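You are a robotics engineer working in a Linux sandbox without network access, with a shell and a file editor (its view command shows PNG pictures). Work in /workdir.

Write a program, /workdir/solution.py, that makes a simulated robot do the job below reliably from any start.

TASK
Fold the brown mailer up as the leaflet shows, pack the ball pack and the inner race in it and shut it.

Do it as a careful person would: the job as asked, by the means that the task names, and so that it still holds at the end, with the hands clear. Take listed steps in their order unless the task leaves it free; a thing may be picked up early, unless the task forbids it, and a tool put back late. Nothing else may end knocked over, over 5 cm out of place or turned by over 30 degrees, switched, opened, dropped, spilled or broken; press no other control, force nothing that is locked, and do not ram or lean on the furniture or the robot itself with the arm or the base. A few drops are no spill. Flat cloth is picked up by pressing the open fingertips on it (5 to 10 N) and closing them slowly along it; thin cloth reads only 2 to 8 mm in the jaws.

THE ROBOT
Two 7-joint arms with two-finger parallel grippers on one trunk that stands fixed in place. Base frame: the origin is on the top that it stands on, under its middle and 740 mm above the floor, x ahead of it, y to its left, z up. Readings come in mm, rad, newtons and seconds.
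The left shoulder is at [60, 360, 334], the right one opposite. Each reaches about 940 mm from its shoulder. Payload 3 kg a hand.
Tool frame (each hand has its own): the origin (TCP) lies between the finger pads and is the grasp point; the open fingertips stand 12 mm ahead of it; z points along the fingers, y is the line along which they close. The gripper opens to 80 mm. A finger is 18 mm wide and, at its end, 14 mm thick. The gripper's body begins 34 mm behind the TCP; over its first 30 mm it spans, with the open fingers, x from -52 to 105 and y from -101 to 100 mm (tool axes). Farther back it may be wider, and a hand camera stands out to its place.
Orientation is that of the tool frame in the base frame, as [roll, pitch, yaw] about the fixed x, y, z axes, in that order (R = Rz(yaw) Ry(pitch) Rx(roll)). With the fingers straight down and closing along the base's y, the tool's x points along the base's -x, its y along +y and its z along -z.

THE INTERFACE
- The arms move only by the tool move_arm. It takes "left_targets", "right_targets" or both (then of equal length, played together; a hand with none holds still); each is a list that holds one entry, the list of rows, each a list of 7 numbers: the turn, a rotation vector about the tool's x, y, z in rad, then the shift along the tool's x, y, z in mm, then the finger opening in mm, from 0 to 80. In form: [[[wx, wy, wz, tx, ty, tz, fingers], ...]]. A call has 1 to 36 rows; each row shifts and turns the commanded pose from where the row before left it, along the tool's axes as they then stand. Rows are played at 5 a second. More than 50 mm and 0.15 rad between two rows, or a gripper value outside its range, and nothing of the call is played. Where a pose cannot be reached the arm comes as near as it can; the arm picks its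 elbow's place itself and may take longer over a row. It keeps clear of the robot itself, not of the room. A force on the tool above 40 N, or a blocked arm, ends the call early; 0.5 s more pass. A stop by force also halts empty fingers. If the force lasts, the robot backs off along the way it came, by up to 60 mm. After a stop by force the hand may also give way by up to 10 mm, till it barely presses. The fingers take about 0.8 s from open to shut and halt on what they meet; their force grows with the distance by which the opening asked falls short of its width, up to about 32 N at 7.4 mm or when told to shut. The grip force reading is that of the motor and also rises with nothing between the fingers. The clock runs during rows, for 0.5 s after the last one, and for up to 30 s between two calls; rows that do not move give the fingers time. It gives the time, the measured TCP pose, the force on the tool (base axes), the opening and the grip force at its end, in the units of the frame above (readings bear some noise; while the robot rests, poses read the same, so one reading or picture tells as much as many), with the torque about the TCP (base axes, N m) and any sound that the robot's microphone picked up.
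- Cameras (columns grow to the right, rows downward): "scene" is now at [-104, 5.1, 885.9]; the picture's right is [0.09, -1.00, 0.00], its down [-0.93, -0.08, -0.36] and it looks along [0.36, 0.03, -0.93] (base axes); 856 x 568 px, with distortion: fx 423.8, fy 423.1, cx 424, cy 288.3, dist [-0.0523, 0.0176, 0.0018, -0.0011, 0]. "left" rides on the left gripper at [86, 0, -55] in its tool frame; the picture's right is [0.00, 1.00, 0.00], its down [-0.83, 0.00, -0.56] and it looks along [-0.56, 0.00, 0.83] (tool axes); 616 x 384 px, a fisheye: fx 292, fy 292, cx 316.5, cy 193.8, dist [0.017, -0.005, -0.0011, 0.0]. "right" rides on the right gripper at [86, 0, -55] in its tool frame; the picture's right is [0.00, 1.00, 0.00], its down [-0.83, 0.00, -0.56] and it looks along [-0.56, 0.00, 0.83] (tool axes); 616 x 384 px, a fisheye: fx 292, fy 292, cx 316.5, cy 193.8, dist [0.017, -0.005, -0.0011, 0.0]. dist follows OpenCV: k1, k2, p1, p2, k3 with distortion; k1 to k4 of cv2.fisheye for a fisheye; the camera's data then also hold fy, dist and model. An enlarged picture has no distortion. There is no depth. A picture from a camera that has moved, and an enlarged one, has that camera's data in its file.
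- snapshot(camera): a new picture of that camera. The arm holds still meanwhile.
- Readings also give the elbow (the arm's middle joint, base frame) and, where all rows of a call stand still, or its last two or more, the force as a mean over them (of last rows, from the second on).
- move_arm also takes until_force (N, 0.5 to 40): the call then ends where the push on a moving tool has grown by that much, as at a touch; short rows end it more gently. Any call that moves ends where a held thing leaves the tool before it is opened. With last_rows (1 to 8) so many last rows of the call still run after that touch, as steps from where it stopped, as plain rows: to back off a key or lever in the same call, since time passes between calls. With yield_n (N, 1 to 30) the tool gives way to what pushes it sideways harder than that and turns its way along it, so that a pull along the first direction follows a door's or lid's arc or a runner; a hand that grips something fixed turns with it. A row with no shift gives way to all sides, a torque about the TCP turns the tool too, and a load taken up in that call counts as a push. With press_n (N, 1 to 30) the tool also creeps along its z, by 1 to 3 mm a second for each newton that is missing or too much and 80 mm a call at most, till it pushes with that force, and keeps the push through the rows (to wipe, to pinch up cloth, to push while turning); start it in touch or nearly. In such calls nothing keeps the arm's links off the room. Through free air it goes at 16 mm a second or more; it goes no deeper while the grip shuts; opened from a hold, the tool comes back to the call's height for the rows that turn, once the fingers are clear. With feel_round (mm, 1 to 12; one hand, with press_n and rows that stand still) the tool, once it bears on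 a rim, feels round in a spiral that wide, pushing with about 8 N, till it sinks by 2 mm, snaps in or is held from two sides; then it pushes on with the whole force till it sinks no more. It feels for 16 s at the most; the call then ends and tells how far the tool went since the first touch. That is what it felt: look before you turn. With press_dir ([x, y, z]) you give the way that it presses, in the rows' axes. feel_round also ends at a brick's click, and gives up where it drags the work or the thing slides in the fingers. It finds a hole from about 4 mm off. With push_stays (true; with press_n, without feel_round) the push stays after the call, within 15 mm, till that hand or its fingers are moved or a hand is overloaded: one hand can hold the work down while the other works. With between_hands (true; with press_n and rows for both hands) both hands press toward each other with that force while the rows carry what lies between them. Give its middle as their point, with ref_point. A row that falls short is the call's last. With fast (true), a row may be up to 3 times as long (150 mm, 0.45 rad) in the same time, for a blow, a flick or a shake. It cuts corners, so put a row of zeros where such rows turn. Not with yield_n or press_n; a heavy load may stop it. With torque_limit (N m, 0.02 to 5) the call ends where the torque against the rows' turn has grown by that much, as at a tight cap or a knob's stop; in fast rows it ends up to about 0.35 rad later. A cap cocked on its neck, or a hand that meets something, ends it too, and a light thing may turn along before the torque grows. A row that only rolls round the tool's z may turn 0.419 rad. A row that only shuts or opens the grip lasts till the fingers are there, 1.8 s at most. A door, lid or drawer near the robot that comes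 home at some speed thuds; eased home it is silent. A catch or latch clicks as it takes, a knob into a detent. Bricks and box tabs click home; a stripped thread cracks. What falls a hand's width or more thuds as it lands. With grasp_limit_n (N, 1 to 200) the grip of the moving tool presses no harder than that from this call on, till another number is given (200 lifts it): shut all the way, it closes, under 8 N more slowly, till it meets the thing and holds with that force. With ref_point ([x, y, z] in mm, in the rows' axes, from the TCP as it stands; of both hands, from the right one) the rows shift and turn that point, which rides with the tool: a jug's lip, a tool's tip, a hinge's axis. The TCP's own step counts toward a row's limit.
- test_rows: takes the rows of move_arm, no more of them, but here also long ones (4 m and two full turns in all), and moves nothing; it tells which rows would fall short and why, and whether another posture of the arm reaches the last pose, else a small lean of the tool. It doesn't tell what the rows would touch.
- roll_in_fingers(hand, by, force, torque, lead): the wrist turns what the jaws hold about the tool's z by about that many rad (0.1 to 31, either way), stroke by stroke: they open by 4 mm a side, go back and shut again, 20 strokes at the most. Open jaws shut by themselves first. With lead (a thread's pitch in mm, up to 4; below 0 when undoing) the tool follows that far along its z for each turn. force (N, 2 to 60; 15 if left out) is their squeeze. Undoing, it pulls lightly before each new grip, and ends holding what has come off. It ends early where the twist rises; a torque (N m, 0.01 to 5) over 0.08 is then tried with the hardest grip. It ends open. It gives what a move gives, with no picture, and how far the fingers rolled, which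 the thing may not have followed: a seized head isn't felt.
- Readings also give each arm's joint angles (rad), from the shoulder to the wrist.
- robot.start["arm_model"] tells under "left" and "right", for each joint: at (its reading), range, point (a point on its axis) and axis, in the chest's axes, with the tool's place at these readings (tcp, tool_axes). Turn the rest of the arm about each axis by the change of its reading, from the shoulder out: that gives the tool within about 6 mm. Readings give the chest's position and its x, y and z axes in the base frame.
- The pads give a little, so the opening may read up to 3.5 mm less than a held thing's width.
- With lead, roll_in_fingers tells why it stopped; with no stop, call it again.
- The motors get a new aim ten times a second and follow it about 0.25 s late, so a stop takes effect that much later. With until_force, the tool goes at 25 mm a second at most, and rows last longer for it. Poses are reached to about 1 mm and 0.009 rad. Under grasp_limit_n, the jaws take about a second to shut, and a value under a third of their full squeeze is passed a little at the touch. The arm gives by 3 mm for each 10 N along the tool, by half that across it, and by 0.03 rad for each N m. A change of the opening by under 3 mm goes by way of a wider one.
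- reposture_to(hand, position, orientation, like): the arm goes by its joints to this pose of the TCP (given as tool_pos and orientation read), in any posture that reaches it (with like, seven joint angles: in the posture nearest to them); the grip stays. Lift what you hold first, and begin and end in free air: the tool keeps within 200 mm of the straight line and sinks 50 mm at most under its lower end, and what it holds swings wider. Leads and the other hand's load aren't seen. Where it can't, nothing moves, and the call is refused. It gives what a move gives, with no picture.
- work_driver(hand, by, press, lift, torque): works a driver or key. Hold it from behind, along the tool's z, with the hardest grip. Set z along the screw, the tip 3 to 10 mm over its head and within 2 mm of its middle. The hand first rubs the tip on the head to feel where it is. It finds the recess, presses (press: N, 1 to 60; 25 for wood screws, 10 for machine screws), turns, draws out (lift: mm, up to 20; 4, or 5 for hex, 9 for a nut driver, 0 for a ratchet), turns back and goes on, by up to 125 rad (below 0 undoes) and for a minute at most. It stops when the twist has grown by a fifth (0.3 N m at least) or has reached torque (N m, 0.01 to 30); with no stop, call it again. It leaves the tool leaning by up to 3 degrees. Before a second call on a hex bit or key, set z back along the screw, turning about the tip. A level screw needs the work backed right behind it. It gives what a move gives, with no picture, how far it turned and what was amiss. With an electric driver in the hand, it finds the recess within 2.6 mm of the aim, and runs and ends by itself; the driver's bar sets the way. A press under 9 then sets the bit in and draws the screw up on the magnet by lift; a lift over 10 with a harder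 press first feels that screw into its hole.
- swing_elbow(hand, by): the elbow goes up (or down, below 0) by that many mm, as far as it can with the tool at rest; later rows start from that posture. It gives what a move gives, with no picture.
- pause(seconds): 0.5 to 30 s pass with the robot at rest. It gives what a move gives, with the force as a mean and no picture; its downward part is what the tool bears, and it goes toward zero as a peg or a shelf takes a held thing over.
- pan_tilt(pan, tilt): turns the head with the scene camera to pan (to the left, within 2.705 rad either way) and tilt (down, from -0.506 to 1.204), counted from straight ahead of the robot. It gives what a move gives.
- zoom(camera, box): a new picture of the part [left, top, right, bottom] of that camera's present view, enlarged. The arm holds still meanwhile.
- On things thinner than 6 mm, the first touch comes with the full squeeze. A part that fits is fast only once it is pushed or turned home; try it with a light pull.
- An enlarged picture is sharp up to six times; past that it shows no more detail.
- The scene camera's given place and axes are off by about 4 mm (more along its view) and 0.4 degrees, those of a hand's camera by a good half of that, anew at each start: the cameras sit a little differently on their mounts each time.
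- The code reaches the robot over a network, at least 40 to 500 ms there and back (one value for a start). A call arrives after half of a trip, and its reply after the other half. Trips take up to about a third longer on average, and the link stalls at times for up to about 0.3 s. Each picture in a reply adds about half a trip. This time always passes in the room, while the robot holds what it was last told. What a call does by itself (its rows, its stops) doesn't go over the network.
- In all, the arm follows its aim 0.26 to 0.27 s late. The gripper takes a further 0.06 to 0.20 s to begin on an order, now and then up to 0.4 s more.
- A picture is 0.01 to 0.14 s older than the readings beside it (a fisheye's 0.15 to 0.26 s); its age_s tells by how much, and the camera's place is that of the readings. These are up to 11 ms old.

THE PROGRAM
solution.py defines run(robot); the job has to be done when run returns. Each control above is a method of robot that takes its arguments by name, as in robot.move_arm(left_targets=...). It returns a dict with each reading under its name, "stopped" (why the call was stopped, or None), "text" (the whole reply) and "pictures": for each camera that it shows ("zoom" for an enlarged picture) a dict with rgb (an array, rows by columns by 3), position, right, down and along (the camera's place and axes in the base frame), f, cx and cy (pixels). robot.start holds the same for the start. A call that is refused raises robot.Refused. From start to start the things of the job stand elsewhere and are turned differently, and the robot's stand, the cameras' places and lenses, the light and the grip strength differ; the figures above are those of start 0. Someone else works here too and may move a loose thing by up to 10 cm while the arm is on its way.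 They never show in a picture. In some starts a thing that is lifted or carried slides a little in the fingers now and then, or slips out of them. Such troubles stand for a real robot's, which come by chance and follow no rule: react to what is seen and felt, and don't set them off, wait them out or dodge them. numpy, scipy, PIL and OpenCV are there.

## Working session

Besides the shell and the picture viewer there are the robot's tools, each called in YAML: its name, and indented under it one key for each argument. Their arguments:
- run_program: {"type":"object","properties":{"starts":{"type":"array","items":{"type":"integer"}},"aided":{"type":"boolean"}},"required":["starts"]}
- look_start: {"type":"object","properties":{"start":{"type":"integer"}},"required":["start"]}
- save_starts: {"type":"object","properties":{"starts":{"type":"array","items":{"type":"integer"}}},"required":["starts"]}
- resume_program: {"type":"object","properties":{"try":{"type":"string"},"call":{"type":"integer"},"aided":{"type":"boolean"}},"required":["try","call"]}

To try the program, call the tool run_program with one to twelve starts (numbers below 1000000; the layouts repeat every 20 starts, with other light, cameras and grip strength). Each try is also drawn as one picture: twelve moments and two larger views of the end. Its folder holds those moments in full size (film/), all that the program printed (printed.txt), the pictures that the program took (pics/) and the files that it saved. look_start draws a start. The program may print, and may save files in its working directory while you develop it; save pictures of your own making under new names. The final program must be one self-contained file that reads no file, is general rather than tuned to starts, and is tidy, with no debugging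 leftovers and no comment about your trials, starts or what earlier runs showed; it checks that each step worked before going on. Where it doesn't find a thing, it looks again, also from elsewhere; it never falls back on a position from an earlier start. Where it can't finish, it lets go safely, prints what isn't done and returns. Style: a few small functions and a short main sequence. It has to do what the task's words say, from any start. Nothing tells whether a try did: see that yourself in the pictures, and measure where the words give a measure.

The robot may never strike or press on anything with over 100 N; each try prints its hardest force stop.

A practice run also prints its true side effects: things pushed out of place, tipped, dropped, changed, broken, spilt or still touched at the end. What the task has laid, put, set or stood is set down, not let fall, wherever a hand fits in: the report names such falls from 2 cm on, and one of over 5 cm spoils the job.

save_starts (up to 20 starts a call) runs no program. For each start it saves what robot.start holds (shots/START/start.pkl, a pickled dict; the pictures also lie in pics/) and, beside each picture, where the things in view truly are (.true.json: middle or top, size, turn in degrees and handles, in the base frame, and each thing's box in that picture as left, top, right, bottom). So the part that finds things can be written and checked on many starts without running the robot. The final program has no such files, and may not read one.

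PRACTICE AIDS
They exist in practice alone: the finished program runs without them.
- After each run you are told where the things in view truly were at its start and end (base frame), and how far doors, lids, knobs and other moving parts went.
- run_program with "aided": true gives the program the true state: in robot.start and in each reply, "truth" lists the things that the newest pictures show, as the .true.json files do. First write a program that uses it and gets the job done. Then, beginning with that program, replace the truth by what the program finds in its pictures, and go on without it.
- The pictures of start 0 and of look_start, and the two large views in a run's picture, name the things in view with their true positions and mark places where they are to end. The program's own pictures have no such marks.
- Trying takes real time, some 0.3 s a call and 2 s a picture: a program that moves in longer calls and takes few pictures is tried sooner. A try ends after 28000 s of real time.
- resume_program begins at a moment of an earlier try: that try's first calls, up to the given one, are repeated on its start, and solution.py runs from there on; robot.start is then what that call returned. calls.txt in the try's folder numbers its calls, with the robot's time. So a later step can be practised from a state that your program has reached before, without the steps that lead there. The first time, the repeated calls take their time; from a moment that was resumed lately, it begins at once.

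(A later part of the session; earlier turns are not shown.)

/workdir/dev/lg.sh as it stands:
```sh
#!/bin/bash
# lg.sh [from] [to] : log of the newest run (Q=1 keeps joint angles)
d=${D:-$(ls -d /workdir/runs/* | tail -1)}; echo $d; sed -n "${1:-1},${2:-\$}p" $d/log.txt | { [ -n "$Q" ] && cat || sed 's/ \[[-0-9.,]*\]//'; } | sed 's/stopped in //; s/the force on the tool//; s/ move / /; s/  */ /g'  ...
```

run_program:
  starts: [65,74,76,84]
  aided: true

```text
start 65: the program ran to its end; ended at 1468 s after 598 calls; force stops 6, the hardest at 40 N; side effects: none; picture: runs/060_start65/film.png
truly, at the start (base frame, mm): brown mailer middle [198.0, -24.0, 2.0], turned 118.0 degrees; ball pack middle [225.0, 319.0, 10.0], turned 93.0 degrees; brown mailer inside top [195.0, -26.0, 3.0], turned 118.0 degrees; inner race middle [224.0, -289.0, 10.0], turned 145.0 degrees; brown mailer front wall middle [276.0, 18.0, 2.0], turned to 0.0 degrees (shut 90.0, open 0.0); brown mailer right front ear middle [221.0, 119.0, 2.0], turned to -0.0 degrees (shut 90.0, open 0.0); brown mailer left front ear middle [330.0, -84.0, 2.0], turned to -0.0 degrees (shut 90.0, open 0.0)
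truly, at the end (base frame, mm): brown mailer middle [251.0, 299.0, 2.0], turned -11.0 degrees; ball pack middle [260.0, 303.0, 13.0], turned -164.0 degrees; brown mailer inside top [252.0, 303.0, 3.0], turned -11.0 degrees
truly, parts that move: brown mailer front wall turns from 90 (shut) to 0 (open) degrees: 0 at the start, 0 to 108.6 on the way, 88.6 at the end; brown mailer right front ear turns from 90 (shut) to 0 (open) degrees: -0 at the start, -0 to 154.5 on the way, 89.5 at the end; brown mailer left front ear turns from 90 (shut) to 0 (open) degrees: -0 at the start, -0 to 157.8 on the way, 89.5 at the end; brown mailer left inner wall turns from 90 (shut) to 0 (open) degrees: 0 at the start, 0 to 110.7 on the way, 96.9 at the end; brown mailer left wall top turns from 90 (shut) to 0 (open) degrees: 0 at the start, 0 to 98.1 on the way, 82.4 at the end; brown mailer left outer wall turns from 90 (shut) to 0 (open) degrees: -0 at the start, -0 to 90.4 on the way, 89.6 at the end; brown mailer left back ear turns from 90 (shut) to 0 (open) degrees: 0 at the start, -72.6 to 158.6 on the way, 89.5 at the end; brown mailer left lid wing turns from 90 (shut) to 0 (open) degrees: 0 at the start, -0.3 to 170.8 on the way, 94 at the end
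fold the left ears in: the front wall is not in the fingers
right hand: made up
right hand: made up
shut the lid: made up
shut the lid: the arm is too near the wall
shut the lid: it found no way there; nothing moved
shut the lid: it found no way there; nothing moved
shut the lid: it found no way there; nothing moved
Not done: shut the lid

start 74: the program ran to its end; ended at 1045 s after 412 calls; force stops 0; side effects: none; picture: runs/060_start74/film.png
truly, at the start (base frame, mm): brown mailer middle [283.0, 30.0, 2.0], turned 103.0 degrees; ball pack middle [303.0, 345.0, 10.0], turned -136.0 degrees; brown mailer inside top [279.0, 30.0, 3.0], turned 103.0 degrees; inner race middle [331.0, -247.0, 10.0], turned -95.0 degrees; brown mailer left front ear middle [394.0, -61.0, 2.0], turned to -0.0 degrees (shut 90.0, open 0.0); brown mailer left inner wall middle [328.0, -161.0, 2.0], turned to 0.0 degrees (shut 90.0, open 0.0); brown mailer left wall top middle [320.0, -127.0, 2.0], turned to 0.0 degrees (shut 90.0, open 0.0); brown mailer right front ear middle [342.0, 162.0, 2.0], turned to -0.0 degrees (shut 90.0, open 0.0); brown mailer left outer wall middle [311.0, -92.0, 2.0], turned to -0.0 degrees (shut 90.0, open 0.0); brown mailer front wall middle [369.0, 51.0, 2.0], turned to 0.0 degrees (shut 90.0, open 0.0); brown mailer right inner wall middle [238.0, 222.0, 2.0], turned to 0.0 degrees (shut 90.0, open 0.0); brown mailer right wall top middle [246.0, 188.0, 2.0], turned to 0.0 degrees (shut 90.0, open 0.0); brown mailer right outer wall middle [254.0, 153.0, 2.0], turned to -0.0 degrees (shut 90.0, open 0.0)
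truly, at the end (base frame, mm): brown mailer middle [336.0, 62.0, 2.0], turned -90.0 degrees; ball pack middle [303.0, 345.0, 10.0], turned -136.0 degrees; brown mailer inside top [340.0, 62.0, 3.0], turned -90.0 degrees; inner race middle [337.0, -169.0, 10.0], turned -105.0 degrees
truly, parts that move: brown mailer left front ear turns from 90 (shut) to 0 (open) degrees: -0 at the start, -0 to 157.4 on the way, 89.5 at the end; brown mailer left inner wall turns from 90 (shut) to 0 (open) degrees: 0 at the start, 0 to 105.1 on the way, 96.5 at the end; brown mailer left wall top turns from 90 (shut) to 0 (open) degrees: 0 at the start, 0 to 98 on the way, 82.8 at the end; brown mailer right front ear turns from 90 (shut) to 0 (open) degrees: -0 at the start, -0 to 158.8 on the way, 89.5 at the end; brown mailer left outer wall turns from 90 (shut) to 0 (open) degrees: -0 at the start, -0 to 90.4 on the way, 89.6 at the end; brown mailer front wall turns from 90 (shut) to 0 (open) degrees: 0 at the start, 0 to 108.4 on the way, 89.7 at the end; brown mailer right inner wall turns from 90 (shut) to 0 (open) degrees: 0 at the start, 0 to 110.9 on the way, 91.7 at the end; brown mailer right wall top turns from 90 (shut) to 0 (open) degrees: 0 at the start, -0.6 to 98 on the way, 87.7 at the end
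turn the blank round: the front wall is not in the fingers
right hand: made up
pack the inner race: the inner race is not under the hand
pack the inner race: the inner race is not under the hand
pack the inner race: the inner race is not under the hand
pack the inner race: the inner race is not under the hand
pack the inner race: the inner race is not under the hand
pack the inner race: the inner race is not under the hand
pack the inner race: the inner race is not under the hand
pack the inner race: the inner race is not under the hand
Not done: pack the inner race; pack the ball pack; fold the right wing; fold the left wing; turn the box; crease the tuck; shut the lid

start 76: the program ran to its end; ended at 1537 s after 613 calls; force stops 7, the hardest at 42 N; side effects: none; picture: runs/060_start76/film.png
truly, at the start (base frame, mm): brown mailer middle [255.0, -12.0, 2.0], turned 109.0 degrees; ball pack middle [311.0, 333.0, 10.0], turned -178.0 degrees; brown mailer inside top [251.0, -13.0, 3.0], turned 109.0 degrees; inner race middle [190.0, -293.0, 10.0], turned -161.0 degrees; brown mailer left inner wall middle [321.0, -198.0, 2.0], turned to 0.0 degrees (shut 90.0, open 0.0); brown mailer left front ear middle [376.0, -91.0, 2.0], turned to -0.0 degrees (shut 90.0, open 0.0); brown mailer left wall top middle [309.0, -165.0, 2.0], turned to 0.0 degrees (shut 90.0, open 0.0); brown mailer left outer wall middle [297.0, -131.0, 2.0], turned to -0.0 degrees (shut 90.0, open 0.0); brown mailer right front ear middle [300.0, 125.0, 2.0], turned to -0.0 degrees (shut 90.0, open 0.0); brown mailer front wall middle [339.0, 17.0, 2.0], turned to 0.0 degrees (shut 90.0, open 0.0)
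truly, at the end (base frame, mm): brown mailer middle [298.0, 249.0, 2.0], turned -18.0 degrees; ball pack middle [337.0, 212.0, 42.0], turned -89.0 degrees; brown mailer inside top [299.0, 253.0, 3.0], turned -18.0 degrees
truly, parts that move: brown mailer left inner wall turns from 90 (shut) to 0 (open) degrees: 0 at the start, 0 to 97.8 on the way, 95.8 at the end; brown mailer left front ear turns from 90 (shut) to 0 (open) degrees: -0 at the start, -0 to 156.3 on the way, 89.5 at the end; brown mailer left wall top turns from 90 (shut) to 0 (open) degrees: 0 at the start, -0.1 to 97.9 on the way, 83.6 at the end; brown mailer left outer wall turns from 90 (shut) to 0 (open) degrees: -0 at the start, -0 to 90.4 on the way, 89.6 at the end; brown mailer right front ear turns from 90 (shut) to 0 (open) degrees: -0 at the start, -0 to 154.3 on the way, 89.5 at the end; brown mailer front wall turns from 90 (shut) to 0 (open) degrees: 0 at the start, 0 to 108.2 on the way, 87.2 at the end; brown mailer left back ear turns from 90 (shut) to 0 (open) degrees: 0 at the start, -72.2 to 156.8 on the way, 89.5 at the end; brown mailer left lid wing turns from 90 (shut) to 0 (open) degrees: 0 at the start, 0 to 168.1 on the way, 92.6 at the end
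turn the blank round: the front wall is not in the fingers
turn the blank round: the front wall is not in the fingers
turn the blank round: the front wall is not in the fingers
lock the left side wall: the front wall is not in the fingers
right hand: made up
pack the inner race: the inner race is not under the hand
right hand: made up
fold the left wing: stopped in row 12 (right hand): the force on the tool passed its limit at 41 N (the readings are from after the stop); the commanded pose is now the measured one
fold the left wing: stopped in row 12 (right hand): the force on the tool passed its limit at 41 N (the readings are from after the stop); the commanded pose is now the measured one
shut the lid: made up
shut the lid: the arm is too near the wall
shut the lid: out of reach
shut the lid: out of reach
shut the lid: out of reach
shut the lid: out of reach
shut the lid: out of reach
Not done: shut the lid

start 84: the program ran to its end; ended at 1955 s after 703 calls; force stops 21, the hardest at 46 N; side effects: none; picture: runs/060_start84/film.png
truly, at the start (base frame, mm): brown mailer middle [226.0, -12.0, 2.0], turned 105.0 degrees; ball pack middle [299.0, 316.0, 10.0], turned -109.0 degrees; brown mailer inside top [222.0, -13.0, 3.0], turned 105.0 degrees; inner race middle [210.0, -295.0, 10.0], turned 20.0 degrees; brown mailer left front ear middle [341.0, -100.0, 2.0], turned to -0.0 degrees (shut 90.0, open 0.0); brown mailer left inner wall middle [278.0, -202.0, 2.0], turned to 0.0 degrees (shut 90.0, open 0.0); brown mailer left wall top middle [268.0, -168.0, 2.0], turned to 0.0 degrees (shut 90.0, open 0.0)
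truly, at the end (base frame, mm): brown mailer middle [282.0, 348.0, 2.0], turned -28.0 degrees; ball pack middle [315.0, 289.0, 13.0], turned -28.0 degrees; brown mailer inside top [284.0, 351.0, 3.0], turned -28.0 degrees; inner race middle [326.0, 336.0, 13.0], turned 21.0 degrees
truly, parts that move: brown mailer left front ear turns from 90 (shut) to 0 (open) degrees: -0 at the start, -0 to 153.1 on the way, 89.5 at the end; brown mailer left inner wall turns from 90 (shut) to 0 (open) degrees: 0 at the start, 0 to 108.6 on the way, 96.7 at the end; brown mailer left wall top turns from 90 (shut) to 0 (open) degrees: 0 at the start, -0.1 to 97.8 on the way, 82.6 at the end; brown mailer left outer wall turns from 90 (shut) to 0 (open) degrees: -0 at the start, -0.4 to 90.4 on the way, 89.6 at the end; brown mailer left back ear turns from 90 (shut) to 0 (open) degrees: 0 at the start, -72.3 to 153.6 on the way, 89.5 at the end; brown mailer front wall turns from 90 (shut) to 0 (open) degrees: 0 at the start, 0 to 109.4 on the way, 88.5 at the end; brown mailer back wall turns from 90 (shut) to 0 (open) degrees: -0 at the start, -0.1 to 160.7 on the way, 91.2 at the end; brown mailer left lid wing turns from 90 (shut) to 0 (open) degrees: 0 at the start, 0 to 168.2 on the way, 90.1 at the end
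turn the blank round: the front wall is not in the fingers
  return _methods._mean(a, axis=axis, dtype=dtype,
  ret = ret.dtype.type(ret / rcount)
lock the left side wall: the front wall is not in the fingers
right hand: made up
pack the inner race: the inner race is not under the hand
right hand: made up
fold the left wing: stopped in row 12 (right hand): the force on the tool passed its limit at 45 N (the readings are from after the stop); the commanded pose is now the measured one
fold the left wing: stopped in row 9 (right hand): the force on the tool passed its limit at 41 N (the readings are from after the stop); the commanded pose is now the measured one
fold the left wing: stopped in row 10 (right hand): the force on the tool passed its limit at 42 N (the readings are from after the stop); the commanded pose is now the measured one
fold the left wing: stopped in row 10 (right hand): the force on the tool passed its limit at 42 N (the readings are from after the stop); the commanded pose is now the measured one
fold the left wing: stopped in row 12 (right hand): the force on the tool passed its limit at 42 N (the readings are from after the stop); the commanded pose is now the measured one
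fold the left wing: stopped in row 10 (right hand): the force on the tool passed its limit at 42 N (the readings are from after the stop); the commanded pose is now the measured one
shut the lid: made up
shut the lid: the arm is too near the wall
shut the lid: out of reach
shut the lid: out of reach
shut the lid: it found no way there; nothing moved
shut the lid: it found no way there; nothing moved
Not done: shut the lid
```

```bash
cd /workdir/dev
for s in 74 76 84 65; do n=$(grep -n "not in the fingers" ../runs/060_start$s/log.txt | head -1 | cut -d: -f1); D=../runs/060_start$s ./lg.sh $((n-5)) $n | cut -c1-170; done
```

```text
../runs/060_start74
 CARD [337.5 14.1] 177.9 err [-0.5 1.1 -0.1] share 0.00 front56
56 130 repo grip_front_w:671 r p[425.8,52.9,185.7] F[1,0,-1] g59.6 | F55 @338,13,2 y88 t0
57 132 grip_front_w:672 r p[415.1,53.6,34.4] F[0,1,0] g55.5 | F55 @338,13,2 y88 t0
58 140 grip_front_w:673 r p[413.8,52.9,40.0] F[0,0,0] g6.0 G5 | F79 @348,15,2 y86 t1
59 142 grip_front_w:674 r p[413.8,52.9,40.0] F[1,0,1] g6.0 G5 | F79 @348,15,2 y86 t1
 PRINT turn the blank round: the front wall is not in the fingers
../runs/060_start76
 CARD [342.3 -28. ] -176.3 err [-0.7 -1. -0.3] share 0.00 front55
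62 130 repo grip_front_w:671 r p[427.3,19.3,185.1] F[0,0,0] g0.1 | F53 @343,-27,2 y94 t0
63 132 grip_front_w:672 r p[416.5,17.9,35.1] F[-1,1,0] g55.9 | F53 @343,-27,2 y94 t0
64 139 grip_front_w:673 r p[415.8,18.8,39.5] F[-1,1,1] g6.6 G6 | F77 @352,-23,2 y91 t0
65 141 grip_front_w:674 r p[415.8,18.8,39.5] F[0,0,1] g6.6 G6 | F77 @352,-23,2 y91 t0
 PRINT turn the blank round: the front wall is not in the fingers
../runs/060_start84
 CARD [284. -31.7] 176.5 err [-2. 0.3 -0.5] share 0.00 front60
85 199 repo grip_front_w:671 r p[369.5,5.4,186.2] F[0,0,0] g60.3 | F58 @286,-32,2 y87 t0
86 202 grip_front_w:672 r p[360.1,5.2,37.6] F[-1,0,0] g56.4 | F58 @286,-32,2 y87 t0
87 204 grip_front_w:673 r p[360.6,5.9,40.1] F[-1,0,2] g6.0 G5 | F80 @294,-30,2 y84 t0
88 206 grip_front_w:674 r p[360.6,5.8,40.1] F[0,0,0] g6.0 G5 | F80 @294,-30,2 y84 t0
 PRINT turn the blank round: the front wall is not in the fingers
../runs/060_start65
 CARD [269.6 71.6] 1.7 err [-0.4 -1.4 -0.3] share 0.00 front48 back97 lbe84 rbe-35
113 275 repo grip_front_w:671 r p[328.5,130.5,320.2] F[0,0,1] g71.8 | lbe-36 B95 F50 rbe-36 @270,73,2 y272 t0
114 278 grip_front_w:672 r p[191.2,43.6,35.5] F[-1,0,1] g56.3 | F50 B95 rbe-36 @270,73,2 y272 t0
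115 280 grip_front_w:673 r p[191.1,44.3,40.6] F[0,0,1] g6.4 G6 | F78 B92 rbe-36 lbe-36 @253,76,2 y274 t0
116 282 grip_front_w:674 r p[191.1,44.4,40.6] F[0,0,1] g6.3 G6 | F78 B92 rbe-36 lbe-36 @253,76,2 y274 t0
 PRINT fold the left ears in: the front wall is not in the fingers
```

```bash
cd /workdir/dev; for s in 65 76; do n=$(grep -n "FAULT lid" ../runs/060_start$s/log.txt | head -1 | cut -d: -f1); D=../runs/060_start$s ./lg.sh $((n-2)) $((n+34)) | sed -E 's/ [lr](fe|be|o|t|i)-?[0-9]+//g; s/lbe84.*rin98//; s/hardest press.*N//' | cut -c1-190; done
```

```text
../runs/060_start65
513 1209 shut_lid:937 r p[263.8,56.5,177.1] F[0,-2,7]T0.15 g30.3 | T119 L4 lw94 rw94 B91 F89 @283,19,2 y26 t0
514 1216 shut_lid:937 r p[303.3,-25.8,100.3] F[1,0,1] g30.8 G3 | T114 L64 F89 lw94 rw94 @282,20,2 y26 t0
 FAULT lid
 PRINT shut the lid: made up
515 1217 repo withdraw:961 l p[540.0,384.5,489.7] F[-1,-1,0] g0.0 | T114 L64 F89 lw94 rw94 @282,20,2 y26 t0
516 1219 let_go:691 r p[302.6,-26.0,101.9] F[1,0,2] g70.2 | T67 L54 F88 lw94 rw94 @281,24,2 y25 t0
517 1221 back_off:948 r p[329.0,-82.3,290.0] F[1,0,0] g69.6 | T67 L33 lw94 rw94 F88 @281,22,2 y26 t0
518 1224 repo withdraw:961 r p[539.4,-385.7,490.3] F[0,0,0] g69.6 | @281,22,2 y26 t0
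519 0 zoom scene:526 look074 | @281,22,2 y26 t0
 CARD [279.8 21.2] 115.8 err [-1.2 -0.8 -0.2] share 0.00 front89 back91 lou90 lto82 lin98 rou90 rto82 rin98 rwi100 lwi93 lid34 tuck68
520 1230 repo shut_lid:934 r p[299.7,-20.8,271.2] F[-1,0,0] g69.6 | T67 L33 lw94 rw94 F88 B91 @281,22,2 y26 t0
521 1232 shut_lid:935 r p[288.8,2.1,232.1] F[0,0,0] g45.9 | T67 L33 lw94 rw94 F88 B91 @281,22,2 y26 t0
522 1236 shut_lid:937 r p[286.5,6.6,148.0] F[0,0,0] g29.8 | T82 L43 lw94 rw94 F88 B91 @270,43,2 y26 t0
523 1240 shut_lid:937 r p[300.1,-21.0,102.1] F[0,-1,2] g29.7 | T88 F88 L59 lw94 rw94 @270,43,2 y25 t0
524 1247 shut_lid:937 r p[303.4,-28.3,76.7] F[0,0,1] g29.7 | T84 F88 L74 rw94 lw94 @263,56,2 y24 t0
525 1253 shut_lid:937 r p[304.5,-31.7,64.9] F[0,0,1] g29.9 | F88 T70 L46 rw94 lw94 @257,68,2 y23 t0
526 1255 shut_lid:938 r p[305.4,-31.5,84.8] F[0,0,1] g29.9 | F88 T68 L41 rw94 lw94 @257,68,2 y23 t0
527 1257 shut_lid:939 r p[305.0,-30.7,255.6] F[1,0,0] g29.9 | T68 L41 rw94 lw94 F88 @257,68,2 y23 t0
528 1260 repo shut_lid:940 r p[540.4,-385.1,490.2] F[0,0,1] g29.9 | @257,68,2 y23 t0
529 0 zoom scene:526 look075 | @257,68,2 y23 t0
 CARD [256.7 66.6] 112.9 err [-0.3 -1.4 -0.1] share 0.00 front88 back91 lou90 lto82 lin98 rou90 rto82 rin98 rwi102 lwi93 lid42 tuck69
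530 1266 repo shut_lid:934 r p[284.7,-0.4,255.7] F[0,0,0] g29.9 | T68 L41 lw94 rw94 F88 @257,68,2 y23 t0
531 1266 shut_lid:935 r p[271.6,25.9,221.8] F[0,0,1] g46.4 | T68 L41 lw94 rw94 F88 B91 @257,68,2 y23 t0
532 1270 shut_lid:937 r p[267.1,42.8,137.8] F[0,-1,1] g30.2 | T85 L49 F88 lw94 rw94 B91 @250,86,2 y22 t0
533 1275 shut_lid:937 r p[274.3,25.0,100.6] F[1,-1,1] g30.1 | T84 F88 L66 lw94 rw94 @250,88,2 y22 t0
534 1282 shut_lid:937 r p[277.5,16.7,75.6] F[0,-1,1] g30.1 | T72 F88 L80 rw94 lw94 @244,106,2 y18 t0
535 1288 shut_lid:937 r p[278.9,14.4,64.3] F[-1,0,0] g30.2 | F88 T68 L48 rw94 lw94 @241,116,2 y17 t0
536 1290 shut_lid:938 r p[279.1,13.8,83.8] F[0,0,-1] g30.2 | F88 T68 L46 rw94 lw94 @241,116,2 y17 t0
537 1292 shut_lid:939 r p[278.7,12.6,220.0] F[-1,1,0] g30.2 | T66 L41 rw94 lw94 F88 @241,116,2 y17 t0
 PRINT shut the lid: the arm is too near the wall
538 1293 repo withdraw:961 l p[540.0,384.5,489.7] F[1,0,-1] g0.0 | T66 L41 rw94 lw94 F88 @241,116,2 y17 t0
539 1295 let_go:691 r p[278.9,12.2,220.9] F[0,0,0] g70.5 | T66 L41 rw94 lw94 F88 @241,116,2 y17 t0
540 1299 repo withdraw:961 r p[539.8,-385.4,490.5] F[0,1,0] g70.5 | @241,116,2 y17 t0
541 0 zoom scene:526 look076 | @241,116,2 y17 t0
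 CARD [240.1 115.2] 106.7 err [-0.9 -0.8 -0.3] share 0.00 front88 back91 lou90 lto82 lin98 rou90 rto82 rin98 rwi99 lwi93 lid42 tuck66
542 1304 repo shut_lid:934 r p[261.5,44.1,254.5] F[0,-1,0] g70.5 | T66 L41 lw94 rw94 F88 @241,116,2 y17 t0
543 1305 shut_lid:935 r p[253.4,72.4,220.2] F[0,0,0] g46.2 | T66 L41 lw94 rw94 F88 B91 @241,116,2 y17 t0
../runs/060_start76
519 1272 shut_lid:937 r p[288.7,51.3,177.3] F[0,0,5] g30.6 | T114 L3 lw93 rw86 B90 F89 @309,14,2 y26 t0
520 1279 shut_lid:937 r p[328.1,-31.2,101.7] F[-1,-1,1] g31.6 G2 | T110 L64 F89 lw93 rw88 @307,17,2 y26 t0
 FAULT lid
 PRINT shut the lid: made up
521 1280 repo withdraw:961 l p[540.3,385.3,490.0] F[0,0,1] g0.1 | T109 L64 F89 lw93 rw88 @307,17,2 y26 t0
522 1283 let_go:691 r p[328.2,-31.4,102.7] F[0,0,2] g69.8 | T66 L54 F88 lw93 rw88 @306,19,2 y25 t0
523 1285 back_off:948 r p[356.1,-87.9,291.4] F[1,1,0] g69.6 | T66 L34 lw93 rw87 F88 @306,18,2 y25 t0
524 1287 repo withdraw:961 r p[540.3,-385.1,490.2] F[0,-1,0] g69.6 | @306,18,2 y25 t0
525 0 zoom scene:526 look075 | @306,18,2 y25 t0
 CARD [305.6 17. ] 115.3 err [-0.4 -1. 0.3] share 0.00 front88 back90 lou90 lto82 lin98 rou90 rto82 rin98 rwi98 lwi93 lid36 tuck66
526 1292 repo shut_lid:934 r p[328.1,-30.5,267.8] F[0,0,0] g69.6 | T66 L34 lw93 rw87 F88 @306,18,2 y25 t0
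527 1293 shut_lid:935 r p[317.7,-8.2,230.5] F[-1,-1,0] g45.6 | T66 L34 lw93 rw87 F88 B91 @306,18,2 y25 t0
528 1297 shut_lid:937 r p[312.9,0.8,146.4] F[1,-1,1] g29.7 | T83 L44 lw93 rw88 F88 B91 @297,39,2 y24 t0
529 1301 shut_lid:937 r p[324.7,-23.9,101.1] F[-1,0,0] g29.5 | T88 F88 L62 lw93 rw88 @297,40,2 y24 t0
530 1309 shut_lid:937 r p[328.5,-31.8,75.7] F[0,0,2] g29.5 | T77 F87 L77 rw89 lw93 @292,56,2 y20 t0
531 1315 shut_lid:937 r p[329.8,-34.4,64.3] F[0,-1,0] g30.5 | F87 T68 L47 rw88 lw93 @288,68,2 y18 t0
532 1317 shut_lid:938 r p[329.7,-35.0,84.0] F[0,0,0] g30.5 | F87 T66 L45 rw88 lw93 @288,68,2 y18 t0
533 1319 shut_lid:939 r p[330.1,-36.5,253.7] F[0,0,0] g30.5 | T66 L43 rw88 lw93 F87 @288,68,2 y18 t0
534 1322 repo shut_lid:940 r p[539.9,-385.6,490.0] F[0,0,-1] g30.5 | @288,68,2 y18 t0
535 0 zoom scene:526 look076 | @288,68,2 y18 t0
 CARD [287.7 66.4] 107.7 err [-0.3 -1.6 -0.3] share 0.00 front88 back89 lou90 lto82 lin98 rou90 rto82 rin98 rwi99 lwi93 lid46 tuck64
536 1327 repo shut_lid:934 r p[313.9,-16.0,245.2] F[0,0,-1] g30.5 | T66 L43 lw93 rw88 F87 @288,68,2 y18 t0
537 1328 shut_lid:935 r p[305.1,14.6,214.2] F[-1,0,0] g46.3 | T66 L43 lw93 rw88 F87 @288,68,2 y18 t0
538 1332 shut_lid:937 r p[297.7,36.8,132.5] F[0,-1,1] g29.6 | T84 L50 F87 lw93 rw88 @284,88,2 y15 t0
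539 1336 shut_lid:937 r p[301.4,22.5,102.2] F[-1,0,0] g29.5 | T84 F87 L64 lw93 rw89 @284,89,2 y15 t0
540 1344 shut_lid:937 r p[304.7,14.7,78.4] F[0,-3,6] g28.8 | T68 F87 L81 rw89 lw93 @282,105,2 y12 t0
541 1350 shut_lid:937 r p[305.3,11.8,65.0] F[0,0,1] g30.2 | T79 F87 L64 rw88 lw93 @279,120,2 y10 t0
542 1353 shut_lid:938 r p[304.3,12.0,85.6] F[1,0,0] g30.2 | T77 F87 L56 rw88 lw93 @278,121,2 y10 t0
543 1354 shut_lid:939 r p[305.1,11.8,219.7] F[1,1,1] g30.2 | T66 L47 rw88 F87 lw93 @278,121,2 y10 t0
 PRINT shut the lid: the arm is too near the wall
544 1355 repo withdraw:961 l p[540.3,385.2,490.1] F[0,0,0] g0.1 | T66 L47 rw88 F87 lw93 @278,121,2 y10 t0
545 1358 let_go:691 r p[304.8,11.8,221.5] F[0,0,0] g70.5 | T66 L47 rw88 F87 lw93 @278,121,2 y10 t0
546 1361 repo withdraw:961 r p[538.9,-384.9,490.5] F[-1,0,0] g70.5 | @278,121,2 y10 t0
547 0 zoom scene:526 look077 | @278,121,2 y10 t0
 CARD [277.9 119.9] 99.5 err [-0.1 -1.1 -0.5] share 0.00 front88 back91 lou90 lto82 lin98 rou90 rto82 rin98 rwi94 lwi93 lid48 tuck67
548 1367 repo shut_lid:934 r p[293.0,27.7,238.6] F[1,0,-1] g70.5 | T66 L47 lw93 rw88 F87 @278,121,2 y10 t0
549 1368 shut_lid:935 r p[287.5,60.5,210.3] F[0,0,0] g46.1 | T66 L47 lw93 rw88 F87 @278,121,2 y10 t0
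```

```bash
cd /workdir/dev; for s in 76 84; do n=$(grep -n "== fold the left wing" ../runs/060_start$s/log.txt | head -1 | cut -d: -f1); D=../runs/060_start$s ./lg.sh $((n-6)) $((n+16)) | sed -E 's/ [lr](fe|be|o|t|i)-?[0-9]+//g; s/lbe84.*rin98//; s/hardest press.*N//' | cut -c1-170; done; n=$(grep -n "not under the hand" ../runs/060_start74/log.txt | head -1 | cut -d: -f1); D=../runs/060_start74 ./lg.sh $((n-9)) $n | sed 's/|.*//' | cut -c1-150
```

```text
../runs/060_start76
450 1100 slide:684 l p[278.8,8.5,39.2] F[0,2,3]T0.20 g2.7 G22 | F89 B90 @336,1,2 y270 t0
451 1102 let_go:691 l p[279.4,8.5,40.3] F[0,0,0] g69.7 | F89 B90 @336,1,2 y270 t0
452 1104 leave_at:697 l p[395.0,-58.5,320.3] F[-1,0,-1] g69.7 | rw86 B90 F89 @336,1,2 y270 t0
453 1108 repo leave_at:698 l p[539.5,385.5,490.0] F[0,0,-1] g69.7 | @336,1,2 y270 t0
454 0 zoom scene:526 look066 | @336,1,2 y270 t0
 CARD [335.8 0. ] 0.3 err [-0.2 -1. 0.3] share 0.00 front76 back90 lou90 lto82 lin98 rou90 rto82 rin98 rwi88
== fold the left wing
455 0 zoom scene:526 look067 | @336,1,2 y270 t0
 CARD [335.9 0. ] 0.3 err [-0.1 -1. 0.3] share 0.00 front77 back90 lou90 lto82 lin98 rou90 rto82 rin98 rwi88 lwi-0
456 1115 repo grip_front_w:671 r p[395.0,60.0,320.2] F[0,1,0] g0.0 | rw86 B90 F89 @336,1,2 y270 t0
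457 1119 grip_front_w:672 r p[269.5,-7.7,55.4] F[1,0,4]T0.17 g53.0 row 14 (right hand): passed its limit at 4 | F89 B90 @336,1,2 y270 t0
458 1122 grip_front_w:672 r p[269.6,-6.3,53.4] F[0,0,7]T0.22 g53.0 row 13 (right hand): passed its limit at 4 | F89 B90 @336,1,2 y270 t0
459 1125 grip_front_w:672 r p[272.1,-6.3,53.7] F[0,-1,5]T0.15 g57.3 row 12 (right hand): passed its limit at 4 | F89 B90 @336,1,2 y270 t0
 PRINT fold the left wing: row 12 (right hand): passed its limit at 41 N (the readings are from after the stop); the commanded pose is now the measured one
460 1126 repo withdraw:961 l p[539.5,385.9,490.5] F[0,0,0] g69.7 | F89 B90 @336,1,2 y270 t0
461 1128 let_go:691 r p[272.5,-6.5,54.2] F[1,1,3]T0.16 g70.6 | F89 B90 @336,1,2 y270 t0
462 1130 back_off:948 r p[268.4,-19.2,289.8] F[0,0,0] g70.2 | rw86 F89 @336,1,2 y270 t0
463 1133 repo withdraw:961 r p[540.1,-385.9,489.9] F[0,1,0] g70.2 | @336,1,2 y270 t0
464 0 zoom scene:526 look068 | @336,1,2 y270 t0
 CARD [335.9 0.1] 0.2 err [-0.1 -0.9 0.2] share 0.00 front76 back90 lou90 lto82 lin98 rou90 rto82 rin98 rwi88 lwi-0
465 1139 repo grip_front_w:671 r p[395.0,60.0,319.6] F[0,1,0] g70.2 | rw86 B90 F89 @336,1,2 y270 t0
466 1142 grip_front_w:672 r p[269.4,-7.5,55.4] F[-1,-2,6]T0.20 g55.9 row 14 (right hand): passed its limit at 4 | F89 B90 @336,1,2 y270 t0
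467 1145 grip_front_w:672 r p[270.1,-6.6,53.8] F[-2,1,6]T0.18 g52.5 row 13 (right hand): passed its limit at 4 | F89 B90 @336,1,2 y270 t0
../runs/060_start84
484 1300 slide:684 l p[242.8,8.5,39.7] F[-1,-1,2]T0.45 g2.9 G43 | F89 B90 @300,-1,2 y270 t0
485 1303 let_go:691 l p[244.1,8.7,40.8] F[0,0,0] g69.5 | F89 B90 @300,-1,2 y270 t0
486 1306 leave_at:697 l p[359.3,-59.1,320.7] F[0,-1,0] g69.5 | rw93 B90 F89 @300,-1,2 y270 t0
487 1309 repo leave_at:698 l p[539.5,385.5,490.4] F[1,0,0] g69.5 | @300,-1,2 y270 t0
488 0 zoom scene:526 look073 | @300,-1,2 y270 t0
 CARD [299. 0.] 0.2 err [-1. 1. 0.2] share 0.00 front77 back91 lou90 lto82 lin98 rou90 rto82 rin98 rwi95
== fold the left wing
489 0 zoom scene:526 look074 | @300,-1,2 y270 t0
 CARD [299.1 0. ] 0.2 err [-0.9 1. 0.2] share 0.00 front76 back91 lou90 lto82 lin98 rou90 rto82 rin98 rwi95 lwi-1
490 1318 repo grip_front_w:671 r p[358.5,60.2,320.3] F[0,0,-1] g0.3 | rw93 B90 F89 @300,-1,2 y270 t0
491 1322 grip_front_w:672 r p[233.7,-7.8,55.1] F[0,2,5]T0.17 g55.1 row 14 (right hand): passed its limit at 4 | F89 B90 @300,-1,2 y270 t0
492 1325 grip_front_w:672 r p[234.0,-8.1,38.3] F[-1,0,1] g56.3 | F89 B90 @317,-12,2 y271 t0
493 1328 grip_front_w:673 r p[233.9,-8.7,39.7] F[-1,0,0]T0.18 g2.5 G43 | F90 B90 @291,-14,2 y270 t0
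494 1329 grip_front_w:674 r p[234.0,-8.9,39.5] F[0,0,0]T0.16 g2.5 G43 | F90 B90 @291,-14,2 y270 t0
495 1331 grip_front_w:676 r p[233.6,-8.3,39.4] F[-2,-1,4] g2.5 G43 | F90 B90 @290,-14,2 y270 t0
496 1334 slide:684 r p[246.7,4.9,39.5] F[0,1,0] g2.5 G43 | F90 B90 @294,-26,2 y242 t0
497 1337 repo fold_wing:754 l p[496.0,125.3,190.4] F[-1,0,0] g69.5 | F90 B90 @294,-27,2 y242 t0
498 1339 fold_flap:739 l p[457.7,53.5,125.4] F[1,0,1] g0.0 r p[246.9,4.7,39.5] F[0,2,0]T0.16 g2.5 G31 G44 | F90 B90 @294,-27,2 y242 t0
499 1342 fold_flap:740 l p[368.8,65.3,126.1] F[-1,2,0] g0.0 r p[246.6,4.4,39.4] F[0,-1,0] g2.6 G31 G43 | F90 lw67 B91 @294,-27,2 y242 t0
500 1345 fold_flap:741 l p[387.1,30.2,126.7] F[0,1,2] g66.1 r p[246.5,4.1,39.4] F[0,-3,0]T0.29 g2.8 G44 | F90 lw94 B91 @294,-28,2 y241 t0
501 1350 fold_flap:742 l p[387.1,30.5,126.7] F[-1,3,-1] g5.7 r p[246.3,3.6,39.3] F[-3,-5,6]T0.52 g2.8 G43 | F90 lw90 L-2 B89 @293,-29,2 y241 t0
502 1353 fold_flap:743 l p[439.4,131.2,125.3] F[1,0,0] g0.0 r p[246.6,4.5,39.2] F[-4,-4,13]T0.56 g2.8 G34 G43 | F90 B91 lw52 @294,-27,2 y242 t0
503 1355 fold_wing:756 l p[439.6,131.2,196.3] F[0,0,0] g0.0 r p[246.7,4.6,39.3] F[1,0,0]T0.21 g2.2 G34 G43 | F90 B91 @294,-27,2 y242 t0
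../runs/060_start74
 CARD [336.5 62.6] 0.3 err [0.5 0.6 0.3] share 0.00 front78 back91 lbe84 rbe84 lfe84 rfe84 lou90 lto82 lin98 rou90 rto82 rin98
300 0 zoom scene:526 look040 
 ITEM inner race [ 336.5 -168. ] 0 err [-0.5 1. ] -105.0
301 859 repo carry:856 r p[338.0,-167.9,150.7] F[0,0,0] g69.8 
302 861 carry:858 r p[336.1,-169.4,102.3] F[-1,-1,0] g79.8 
304 0 snap from_hand:531 look041 
 ITEM inner race [ 335. -169.5] 0 err [-2. -0.5] -105.0
305 865 carry:858 r p[335.3,-169.0,47.1] F[0,-1,0] g79.8 
307 0 snap from_hand:531 look042 
 PRINT pack the inner race: the inner race is not under the hand
```

```bash
cd /workdir/dev; wc -l core.py vision.py eyes.py job.py main.py; cat core.py
```

```text
  277 core.py
  229 vision.py
   78 eyes.py
  378 job.py
  173 main.py
 1135 total
import re
from contextlib import suppress
from functools import partial

import numpy as np
import cv2
from scipy.ndimage import map_coordinates
from scipy.optimize import least_squares
from scipy.spatial.transform import Rotation

X, Y, Z = np.eye(3)
LEFT, RIGHT = 1, -1
NAME = {LEFT: "left", RIGHT: "right"}
DOWN = np.diag([-1.0, 1.0, -1.0])
FOOT = np.array([60.0, 360.0, 0.0])  # of the left arm
CELL = 538  # from the middle to the cell's side walls
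STIFFNESS = 3.1  # N for each mm that a hand is pressed down


class Failed(Exception):
    """A step did not do what it should."""


def vec(*v):
    return np.array(v, float)


def rot(axis, degrees):
    return Rotation.from_rotvec(np.radians(degrees) * axis).as_matrix()


def lean(azimuth, pitch):
    """Fingers down, the wrist leaning by pitch toward azimuth, the camera on the other side."""
    return rot(Z, azimuth) @ rot(Y, pitch) @ DOWN


def between(a, b, step, turn):
    """Poses on the straight way from pose a to pose b, without a."""
    w = Rotation.from_matrix(a[1].T @ b[1]).as_rotvec()
    n = int(max(1, np.ceil(np.linalg.norm(b[0] - a[0]) / step), np.ceil(np.linalg.norm(w) / turn)))
    return [(a[0] + (b[0] - a[0]) * k / n, a[1] @ Rotation.from_rotvec(w * k / n).as_matrix())
            for k in range(1, n + 1)]


def padded(lists):
    """The lists, made equally long by repeating their last entries."""
    count = max(map(len, lists.values()))
    return {key: entries + entries[-1:] * (count - len(entries)) for key, entries in lists.items()}


class Place:
    """A level frame on the table."""

    def __init__(self, x, y, heading):
        self.at, self.heading, self.axes = vec(x, y, 0), (heading + 180) % 360 - 180, rot(Z, heading)

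    def point(self, *p):
        return self.at + self.axes @ np.ravel(p)

    def local(self, p):
        return (p - self.at) @ self.axes

    def pose(self, p, axes):
        return self.point(p), self.axes @ axes

    def turned(self, degrees):
        return Place(*self.at[:2], self.heading + degrees)


class Chain:
    """The links of one arm, worked out for many postures at once."""

    def __init__(self, start, hand):
        model, chest = start["arm_model"][NAME[hand]], np.array(start["chest position"])
        self.hand, self.at, self.axis = hand, np.array(model["at"]), np.array(model["axis"])
        self.point, self.tcp = model["point"] + chest, model["tcp"] + chest
        self.tool, (self.low, self.high) = np.array(model["tool_axes"]).T, np.array(model["range"]).T

    def place(self, q):
        turn, shift, points, axes = np.tile(np.eye(3), (len(q), 1, 1)), 0, [], []
        for j in range(7):
            points.append(turn @ self.point[j] + shift)
            axes.append(turn @ self.axis[j])
            turn = turn @ Rotation.from_rotvec(np.outer(q[:, j] - self.at[j], self.axis[j])).as_matrix()
            shift = points[-1] - turn @ self.point[j]
        return np.stack(points, 1), np.stack(axes, 1), turn @ self.tcp + shift, turn @ self.tool

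    def follow(self, q, pose, steps):
        """Goes to a pose with the least turning of the joints, as the arm itself does."""
        for _ in range(steps):
            points, axes, p, tool = self.place(q)
            miss = np.hstack([(pose[0] - p) / 300, Rotation.from_matrix(pose[1] @ tool.transpose(0, 2, 1)).as_rotvec()])
            jacobian = np.concatenate([np.cross(axes, p[:, None] - points) / 300, axes], 2)
            change = jacobian @ np.linalg.solve(jacobian.transpose(0, 2, 1) @ jacobian + 1e-4 * np.eye(6), miss[..., None])
            q = q + change[..., 0] / np.maximum(1, abs(change).max(1) / 0.4)
        return q, np.linalg.norm(miss, axis=1)

    def balls(self, q):
        """Middles and radii of balls that fill the arm, from the upper arm to the hand."""
        points, axes, p, tool = self.place(q)
        elbow, wrist, flange, along = points[:, 3], points[:, 4], points[:, 6], tool[..., 2]
        fore = axes[:, 4] * np.sign(((wrist - elbow) * axes[:, 4]).sum(1, keepdims=True))
        bulge, over = 70 * axes[:, 5], flange - 135 * along
        balls = [((points[:, 1] + points[:, 2]) / 2, 62), (points[:, 2], 60), (elbow + 62 * axes[:, 3], 56), (elbow - 62 * axes[:, 3], 56),
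                 (wrist - 290 * fore, 58), (wrist - 170 * fore + 0.8 * bulge, 48), (wrist + bulge, 52), (wrist - bulge / 6, 52),
                 ((wrist + over) / 2 - bulge / 5, 46), (over, 48), (flange - 85 * along, 46), (flange - 30 * along, 46)]
        balls += [(p + tool @ ball[:3], ball[3]) for ball in ([0, 75, -62, 28], [0, -75, -62, 28], [0, 0, -55, 36], [94, 0, -66, 24])]
        return np.stack([ball[0] for ball in balls], 1), vec(*[ball[1] for ball in balls])

    def gaps(self, q, others):
        """Clearances in mm to all that the arm has to keep off. others: the other arm's balls and the x of the table's edge."""
        (middles, radii), (other_middles, other_radii, edge) = self.balls(q), others
        x, y, z = np.moveaxis(middles, 2, 0)
        foot = np.hypot(np.hypot(x - FOOT[0], abs(y) - FOOT[1]), np.maximum(z - 334, 0))
        apart = np.linalg.norm(middles[:, :, None] - other_middles, axis=3) - radii[:, None] - other_radii
        return {"cell": CELL - abs(y) - radii,
                "post": np.hypot(x - 425, y + CELL) - 35 - radii,
                "mast": np.hypot(x, y) - 45 - radii,
                "leaflet": np.maximum(x + 96, z - 400) - radii,
                "table": (np.maximum(z, x - edge - 12) - radii)[:, :12] + 10,
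                "foot": (foot - radii - vec(*[80] * 12, 112, 112, 112, 80))[:, 4:],
                "elbow": y[:, 2:4] * self.hand - np.minimum(110, y[:, 14:15] * self.hand + 220),
                "twist": 150 * (1.7 - abs(q[:, 2:3])),
                "stops": 150 * np.minimum(q - self.low, self.high - q),
                "arm": apart.min(2),
                "forearms": apart[:, 4:8, 4:8].min(2) - 55}

    def free_rows(self, q, poses):
        """Through how many of the poses the arm can go before it meets a wall of the cell."""
        for count, pose in enumerate(poses):
            q, _ = self.follow(q, pose, 3)
            middles, radii = self.balls(q)
            if np.max(abs(middles[..., 1]) + radii) > CELL:
                return count
        return len(poses)

    def room(self, q, others):
        return np.stack([gap.min(1) for gap in self.gaps(q, others).values()])

    def best_posture(self, now, poses, others, count):
        """The posture at the first pose that leaves most room on the way there and through the other poses, and that room."""
        seeds = np.random.default_rng(0).uniform([-1.3, 0, -1.3, 1.8, -1.4, 0.3, -3.4], [1.6, 0.8, 1.6, 2.8, 1.4, 1.8, 1.9], (count, 7))
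        first, miss = self.follow(np.vstack([now, seeds]), poses[0], 25)
        first = first[miss < 0.003]
        if not len(first):
            return None, -np.inf
        rooms, start = [], self.place(now[None])[2]
        for share in np.linspace(0.15, 1, 7):
            q = now + share * (first - now)
            astray = np.linalg.norm(self.place(q)[2] - start - share * (poses[0][0] - start), axis=1)
            rooms.append([*self.room(q, others) + max(0.4 - share, 0) * 60, 110 - astray])
        q = first
        for a, b in zip(poses, poses[1:]):
            for pose in between(a, b, 40, 0.2):
                q, miss = self.follow(q, pose, 3)
                rooms.append([*self.room(q, others), 45 - 3000 * np.maximum(miss - 0.003, 0)])
        room = 45 - np.linalg.norm(np.maximum(45 - np.min(rooms, 0), 0), 4, axis=0)
        best = np.argmax(room - 2 * np.linalg.norm(first - now, axis=1) - 3 * abs(first[:, 2]))
        return first[best], room[best]


class Arms:
    """Keeps the commanded poses and plays ways through (position, axes[, opening]) stops."""

    def __init__(self, robot):
        self.robot, self.reading = robot, robot.start
        self.chain = {h: Chain(robot.start, h) for h in NAME}
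        self.aim = {h: self.pose(h) for h in NAME}
        self.opening = {h: float(np.clip(self.read(h, "finger_gap"), 0, 80)) for h in NAME}
        self.holding, self.clicks, self.edge = set(), 0, 450

    def read(self, hand, what):
        return np.array(self.reading[f"{NAME[hand]}_{what}"], float)

    def pose(self, hand):
        return self.read(hand, "tool_pos"), Rotation.from_euler("xyz", self.read(hand, "orientation")).as_matrix()

    def track(self, hand, stops, step, turn):
        """One (position, axes, opening) for each row."""
        track = [(*self.aim[hand], self.opening[hand])]
        for stop in stops:
            way, gap = between(track[-1], stop, step, turn), track[-1][2]
            gaps = np.linspace(gap, stop[2] if len(stop) > 2 else gap, len(way) + 1)[1:]
            track += [(*pose, gap) for pose, gap in zip(way, gaps)]
        return track[1:]

    def rows(self, hand, track):
        steps = zip([self.aim[hand], *track], track)
        return [[[*Rotation.from_matrix(a[1].T @ b[1]).as_rotvec().tolist(), *((b[0] - a[0]) @ a[1]).tolist(), float(b[2])] for a, b in steps]]

    def reaches(self, hand, poses):
        rows = self.rows(hand, [(*pose, 80) for pose in poses])
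        return "every row is in reach" in self.robot.test_rows(**{f"{NAME[hand]}_targets": rows})["text"]

    def send(self, tracks, options):
        """Plays rows and returns why they were stopped, if they were."""
        self.reading = self.robot.move_arm(**{f"{NAME[h]}_targets": self.rows(h, t) for h, t in tracks.items()}, **options)
        self.clicks += self.reading["text"].count("click")
        stopped = self.reading["stopped"] or ("out of reach" if "out of reach" in self.reading["text"] else "")
        for h, t in tracks.items():
            self.aim[h], self.opening[h] = t[-1][:2], t[-1][2]
        self.aim.update({h: self.pose(h) for h in NAME if stopped or h not in tracks})
        if any(self.read(h, "finger_gap") < 1 for h in self.holding):
            raise Failed("what a hand held has slipped out")
        return stopped

    def resumed(self, tracks, row):
        """The tracks from a row on, with a gentle way there from where the hands have stopped."""
        ways = {h: between(self.aim[h], t[row], 1.5, 0.03) for h, t in tracks.items()}
        return {h: [(*pose, tracks[h][row][2]) for pose in way] + tracks[h][row:] for h, way in padded(ways).items()}

    def go(self, hand, *stops, step=40, turn=0.13, jolts=2, **options):
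        """Moves a hand while the other keeps its hold, going on after a short jolt. Returns whether a touch that was asked for ended it."""
        tracks = {h: [(*self.aim[h], self.opening[h])] for h in self.holding}
        tracks = padded({**tracks, hand: self.track(hand, stops, step, turn)})
        while tracks[hand]:
            count = self.chain[hand].free_rows(self.read(hand, "joint angles")[None], tracks[hand][:36])
            if not count:
                raise Failed("the arm is too near the wall")
            stopped = self.send({h: t[:count] for h, t in tracks.items()}, options)
            row = re.search(r"row (\d+).*(passed its limit|left the tool)", stopped)
            if "as much as was asked" in stopped:
                return True
            if not stopped:
                tracks = {h: t[count:] for h, t in tracks.items()}
            elif not row or jolts < 0.1:
                raise Failed(stopped)
            elif "limit" in row[2]:
                tracks, jolts = self.resumed(tracks, max(int(row[1]) - 2, 0)), jolts - 1
            else:
                tracks, jolts = self.resumed(tracks, min(int(row[1]), len(tracks[hand]) - 1)), jolts - 0.2
        return False

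    def shifted(self, hand, *by):
        return self.aim[hand][0] + np.ravel(by), self.aim[hand][1]

    def fingers(self, hand, opening, **options):
        self.go(hand, *[(*self.aim[hand], opening)] * 4, **options)
        return float(self.read(hand, "finger_gap"))

    def touch_down(self, hand, depth, force=2.5):
        if not self.go(hand, self.shifted(hand, 0, 0, -depth), step=0.7, until_force=force):
            raise Failed("nothing under the fingers")

    def press(self, hand, force):
        """Bears down on what the hand touches, and keeps that up while the other hand works."""
        self.go(hand, self.shifted(hand, 0, 0, -force / STIFFNESS), step=0.7)
        self.holding.add(hand)

    def plan(self, hand, poses, count=160):
        others = *self.chain[-hand].balls(self.read(-hand, "joint angles")[None]), self.edge
        return self.chain[hand].best_posture(self.read(hand, "joint angles"), poses, others, count)

    def prepare(self, hand, pose, *later):
        """Goes to a pose through free air, in a posture that suits the later ones."""
        like, _ = self.plan(hand, [pose, *later])
        if like is None:
            raise Failed("a pose is out of reach")
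        for _ in range(3):
            self.reading = self.robot.reposture_to(hand=NAME[hand], position=pose[0].tolist(), like=like.tolist(),
                                                   orientation=Rotation.from_matrix(pose[1]).as_euler("xyz").tolist())
            stopped = self.reading["stopped"] or ""
            self.aim.update({h: self.pose(h) for h in NAME if stopped or h not in self.holding})
            if f"({NAME[-hand]} hand)" not in stopped:
                break
        if stopped:
            raise Failed(stopped)

    def rest(self, *hands):
        for hand in hands:
            self.prepare(hand, (vec(540, 385 * hand, 490), DOWN))


def fingertip(axes, toward, opening=0):
    """From the TCP to the fingers' corner that stands out most in a direction."""
    side = np.tanh(6 * (toward @ axes))
    return axes @ vec(8 * side[0], (13 + opening / 2) * side[1], 11.5)
```

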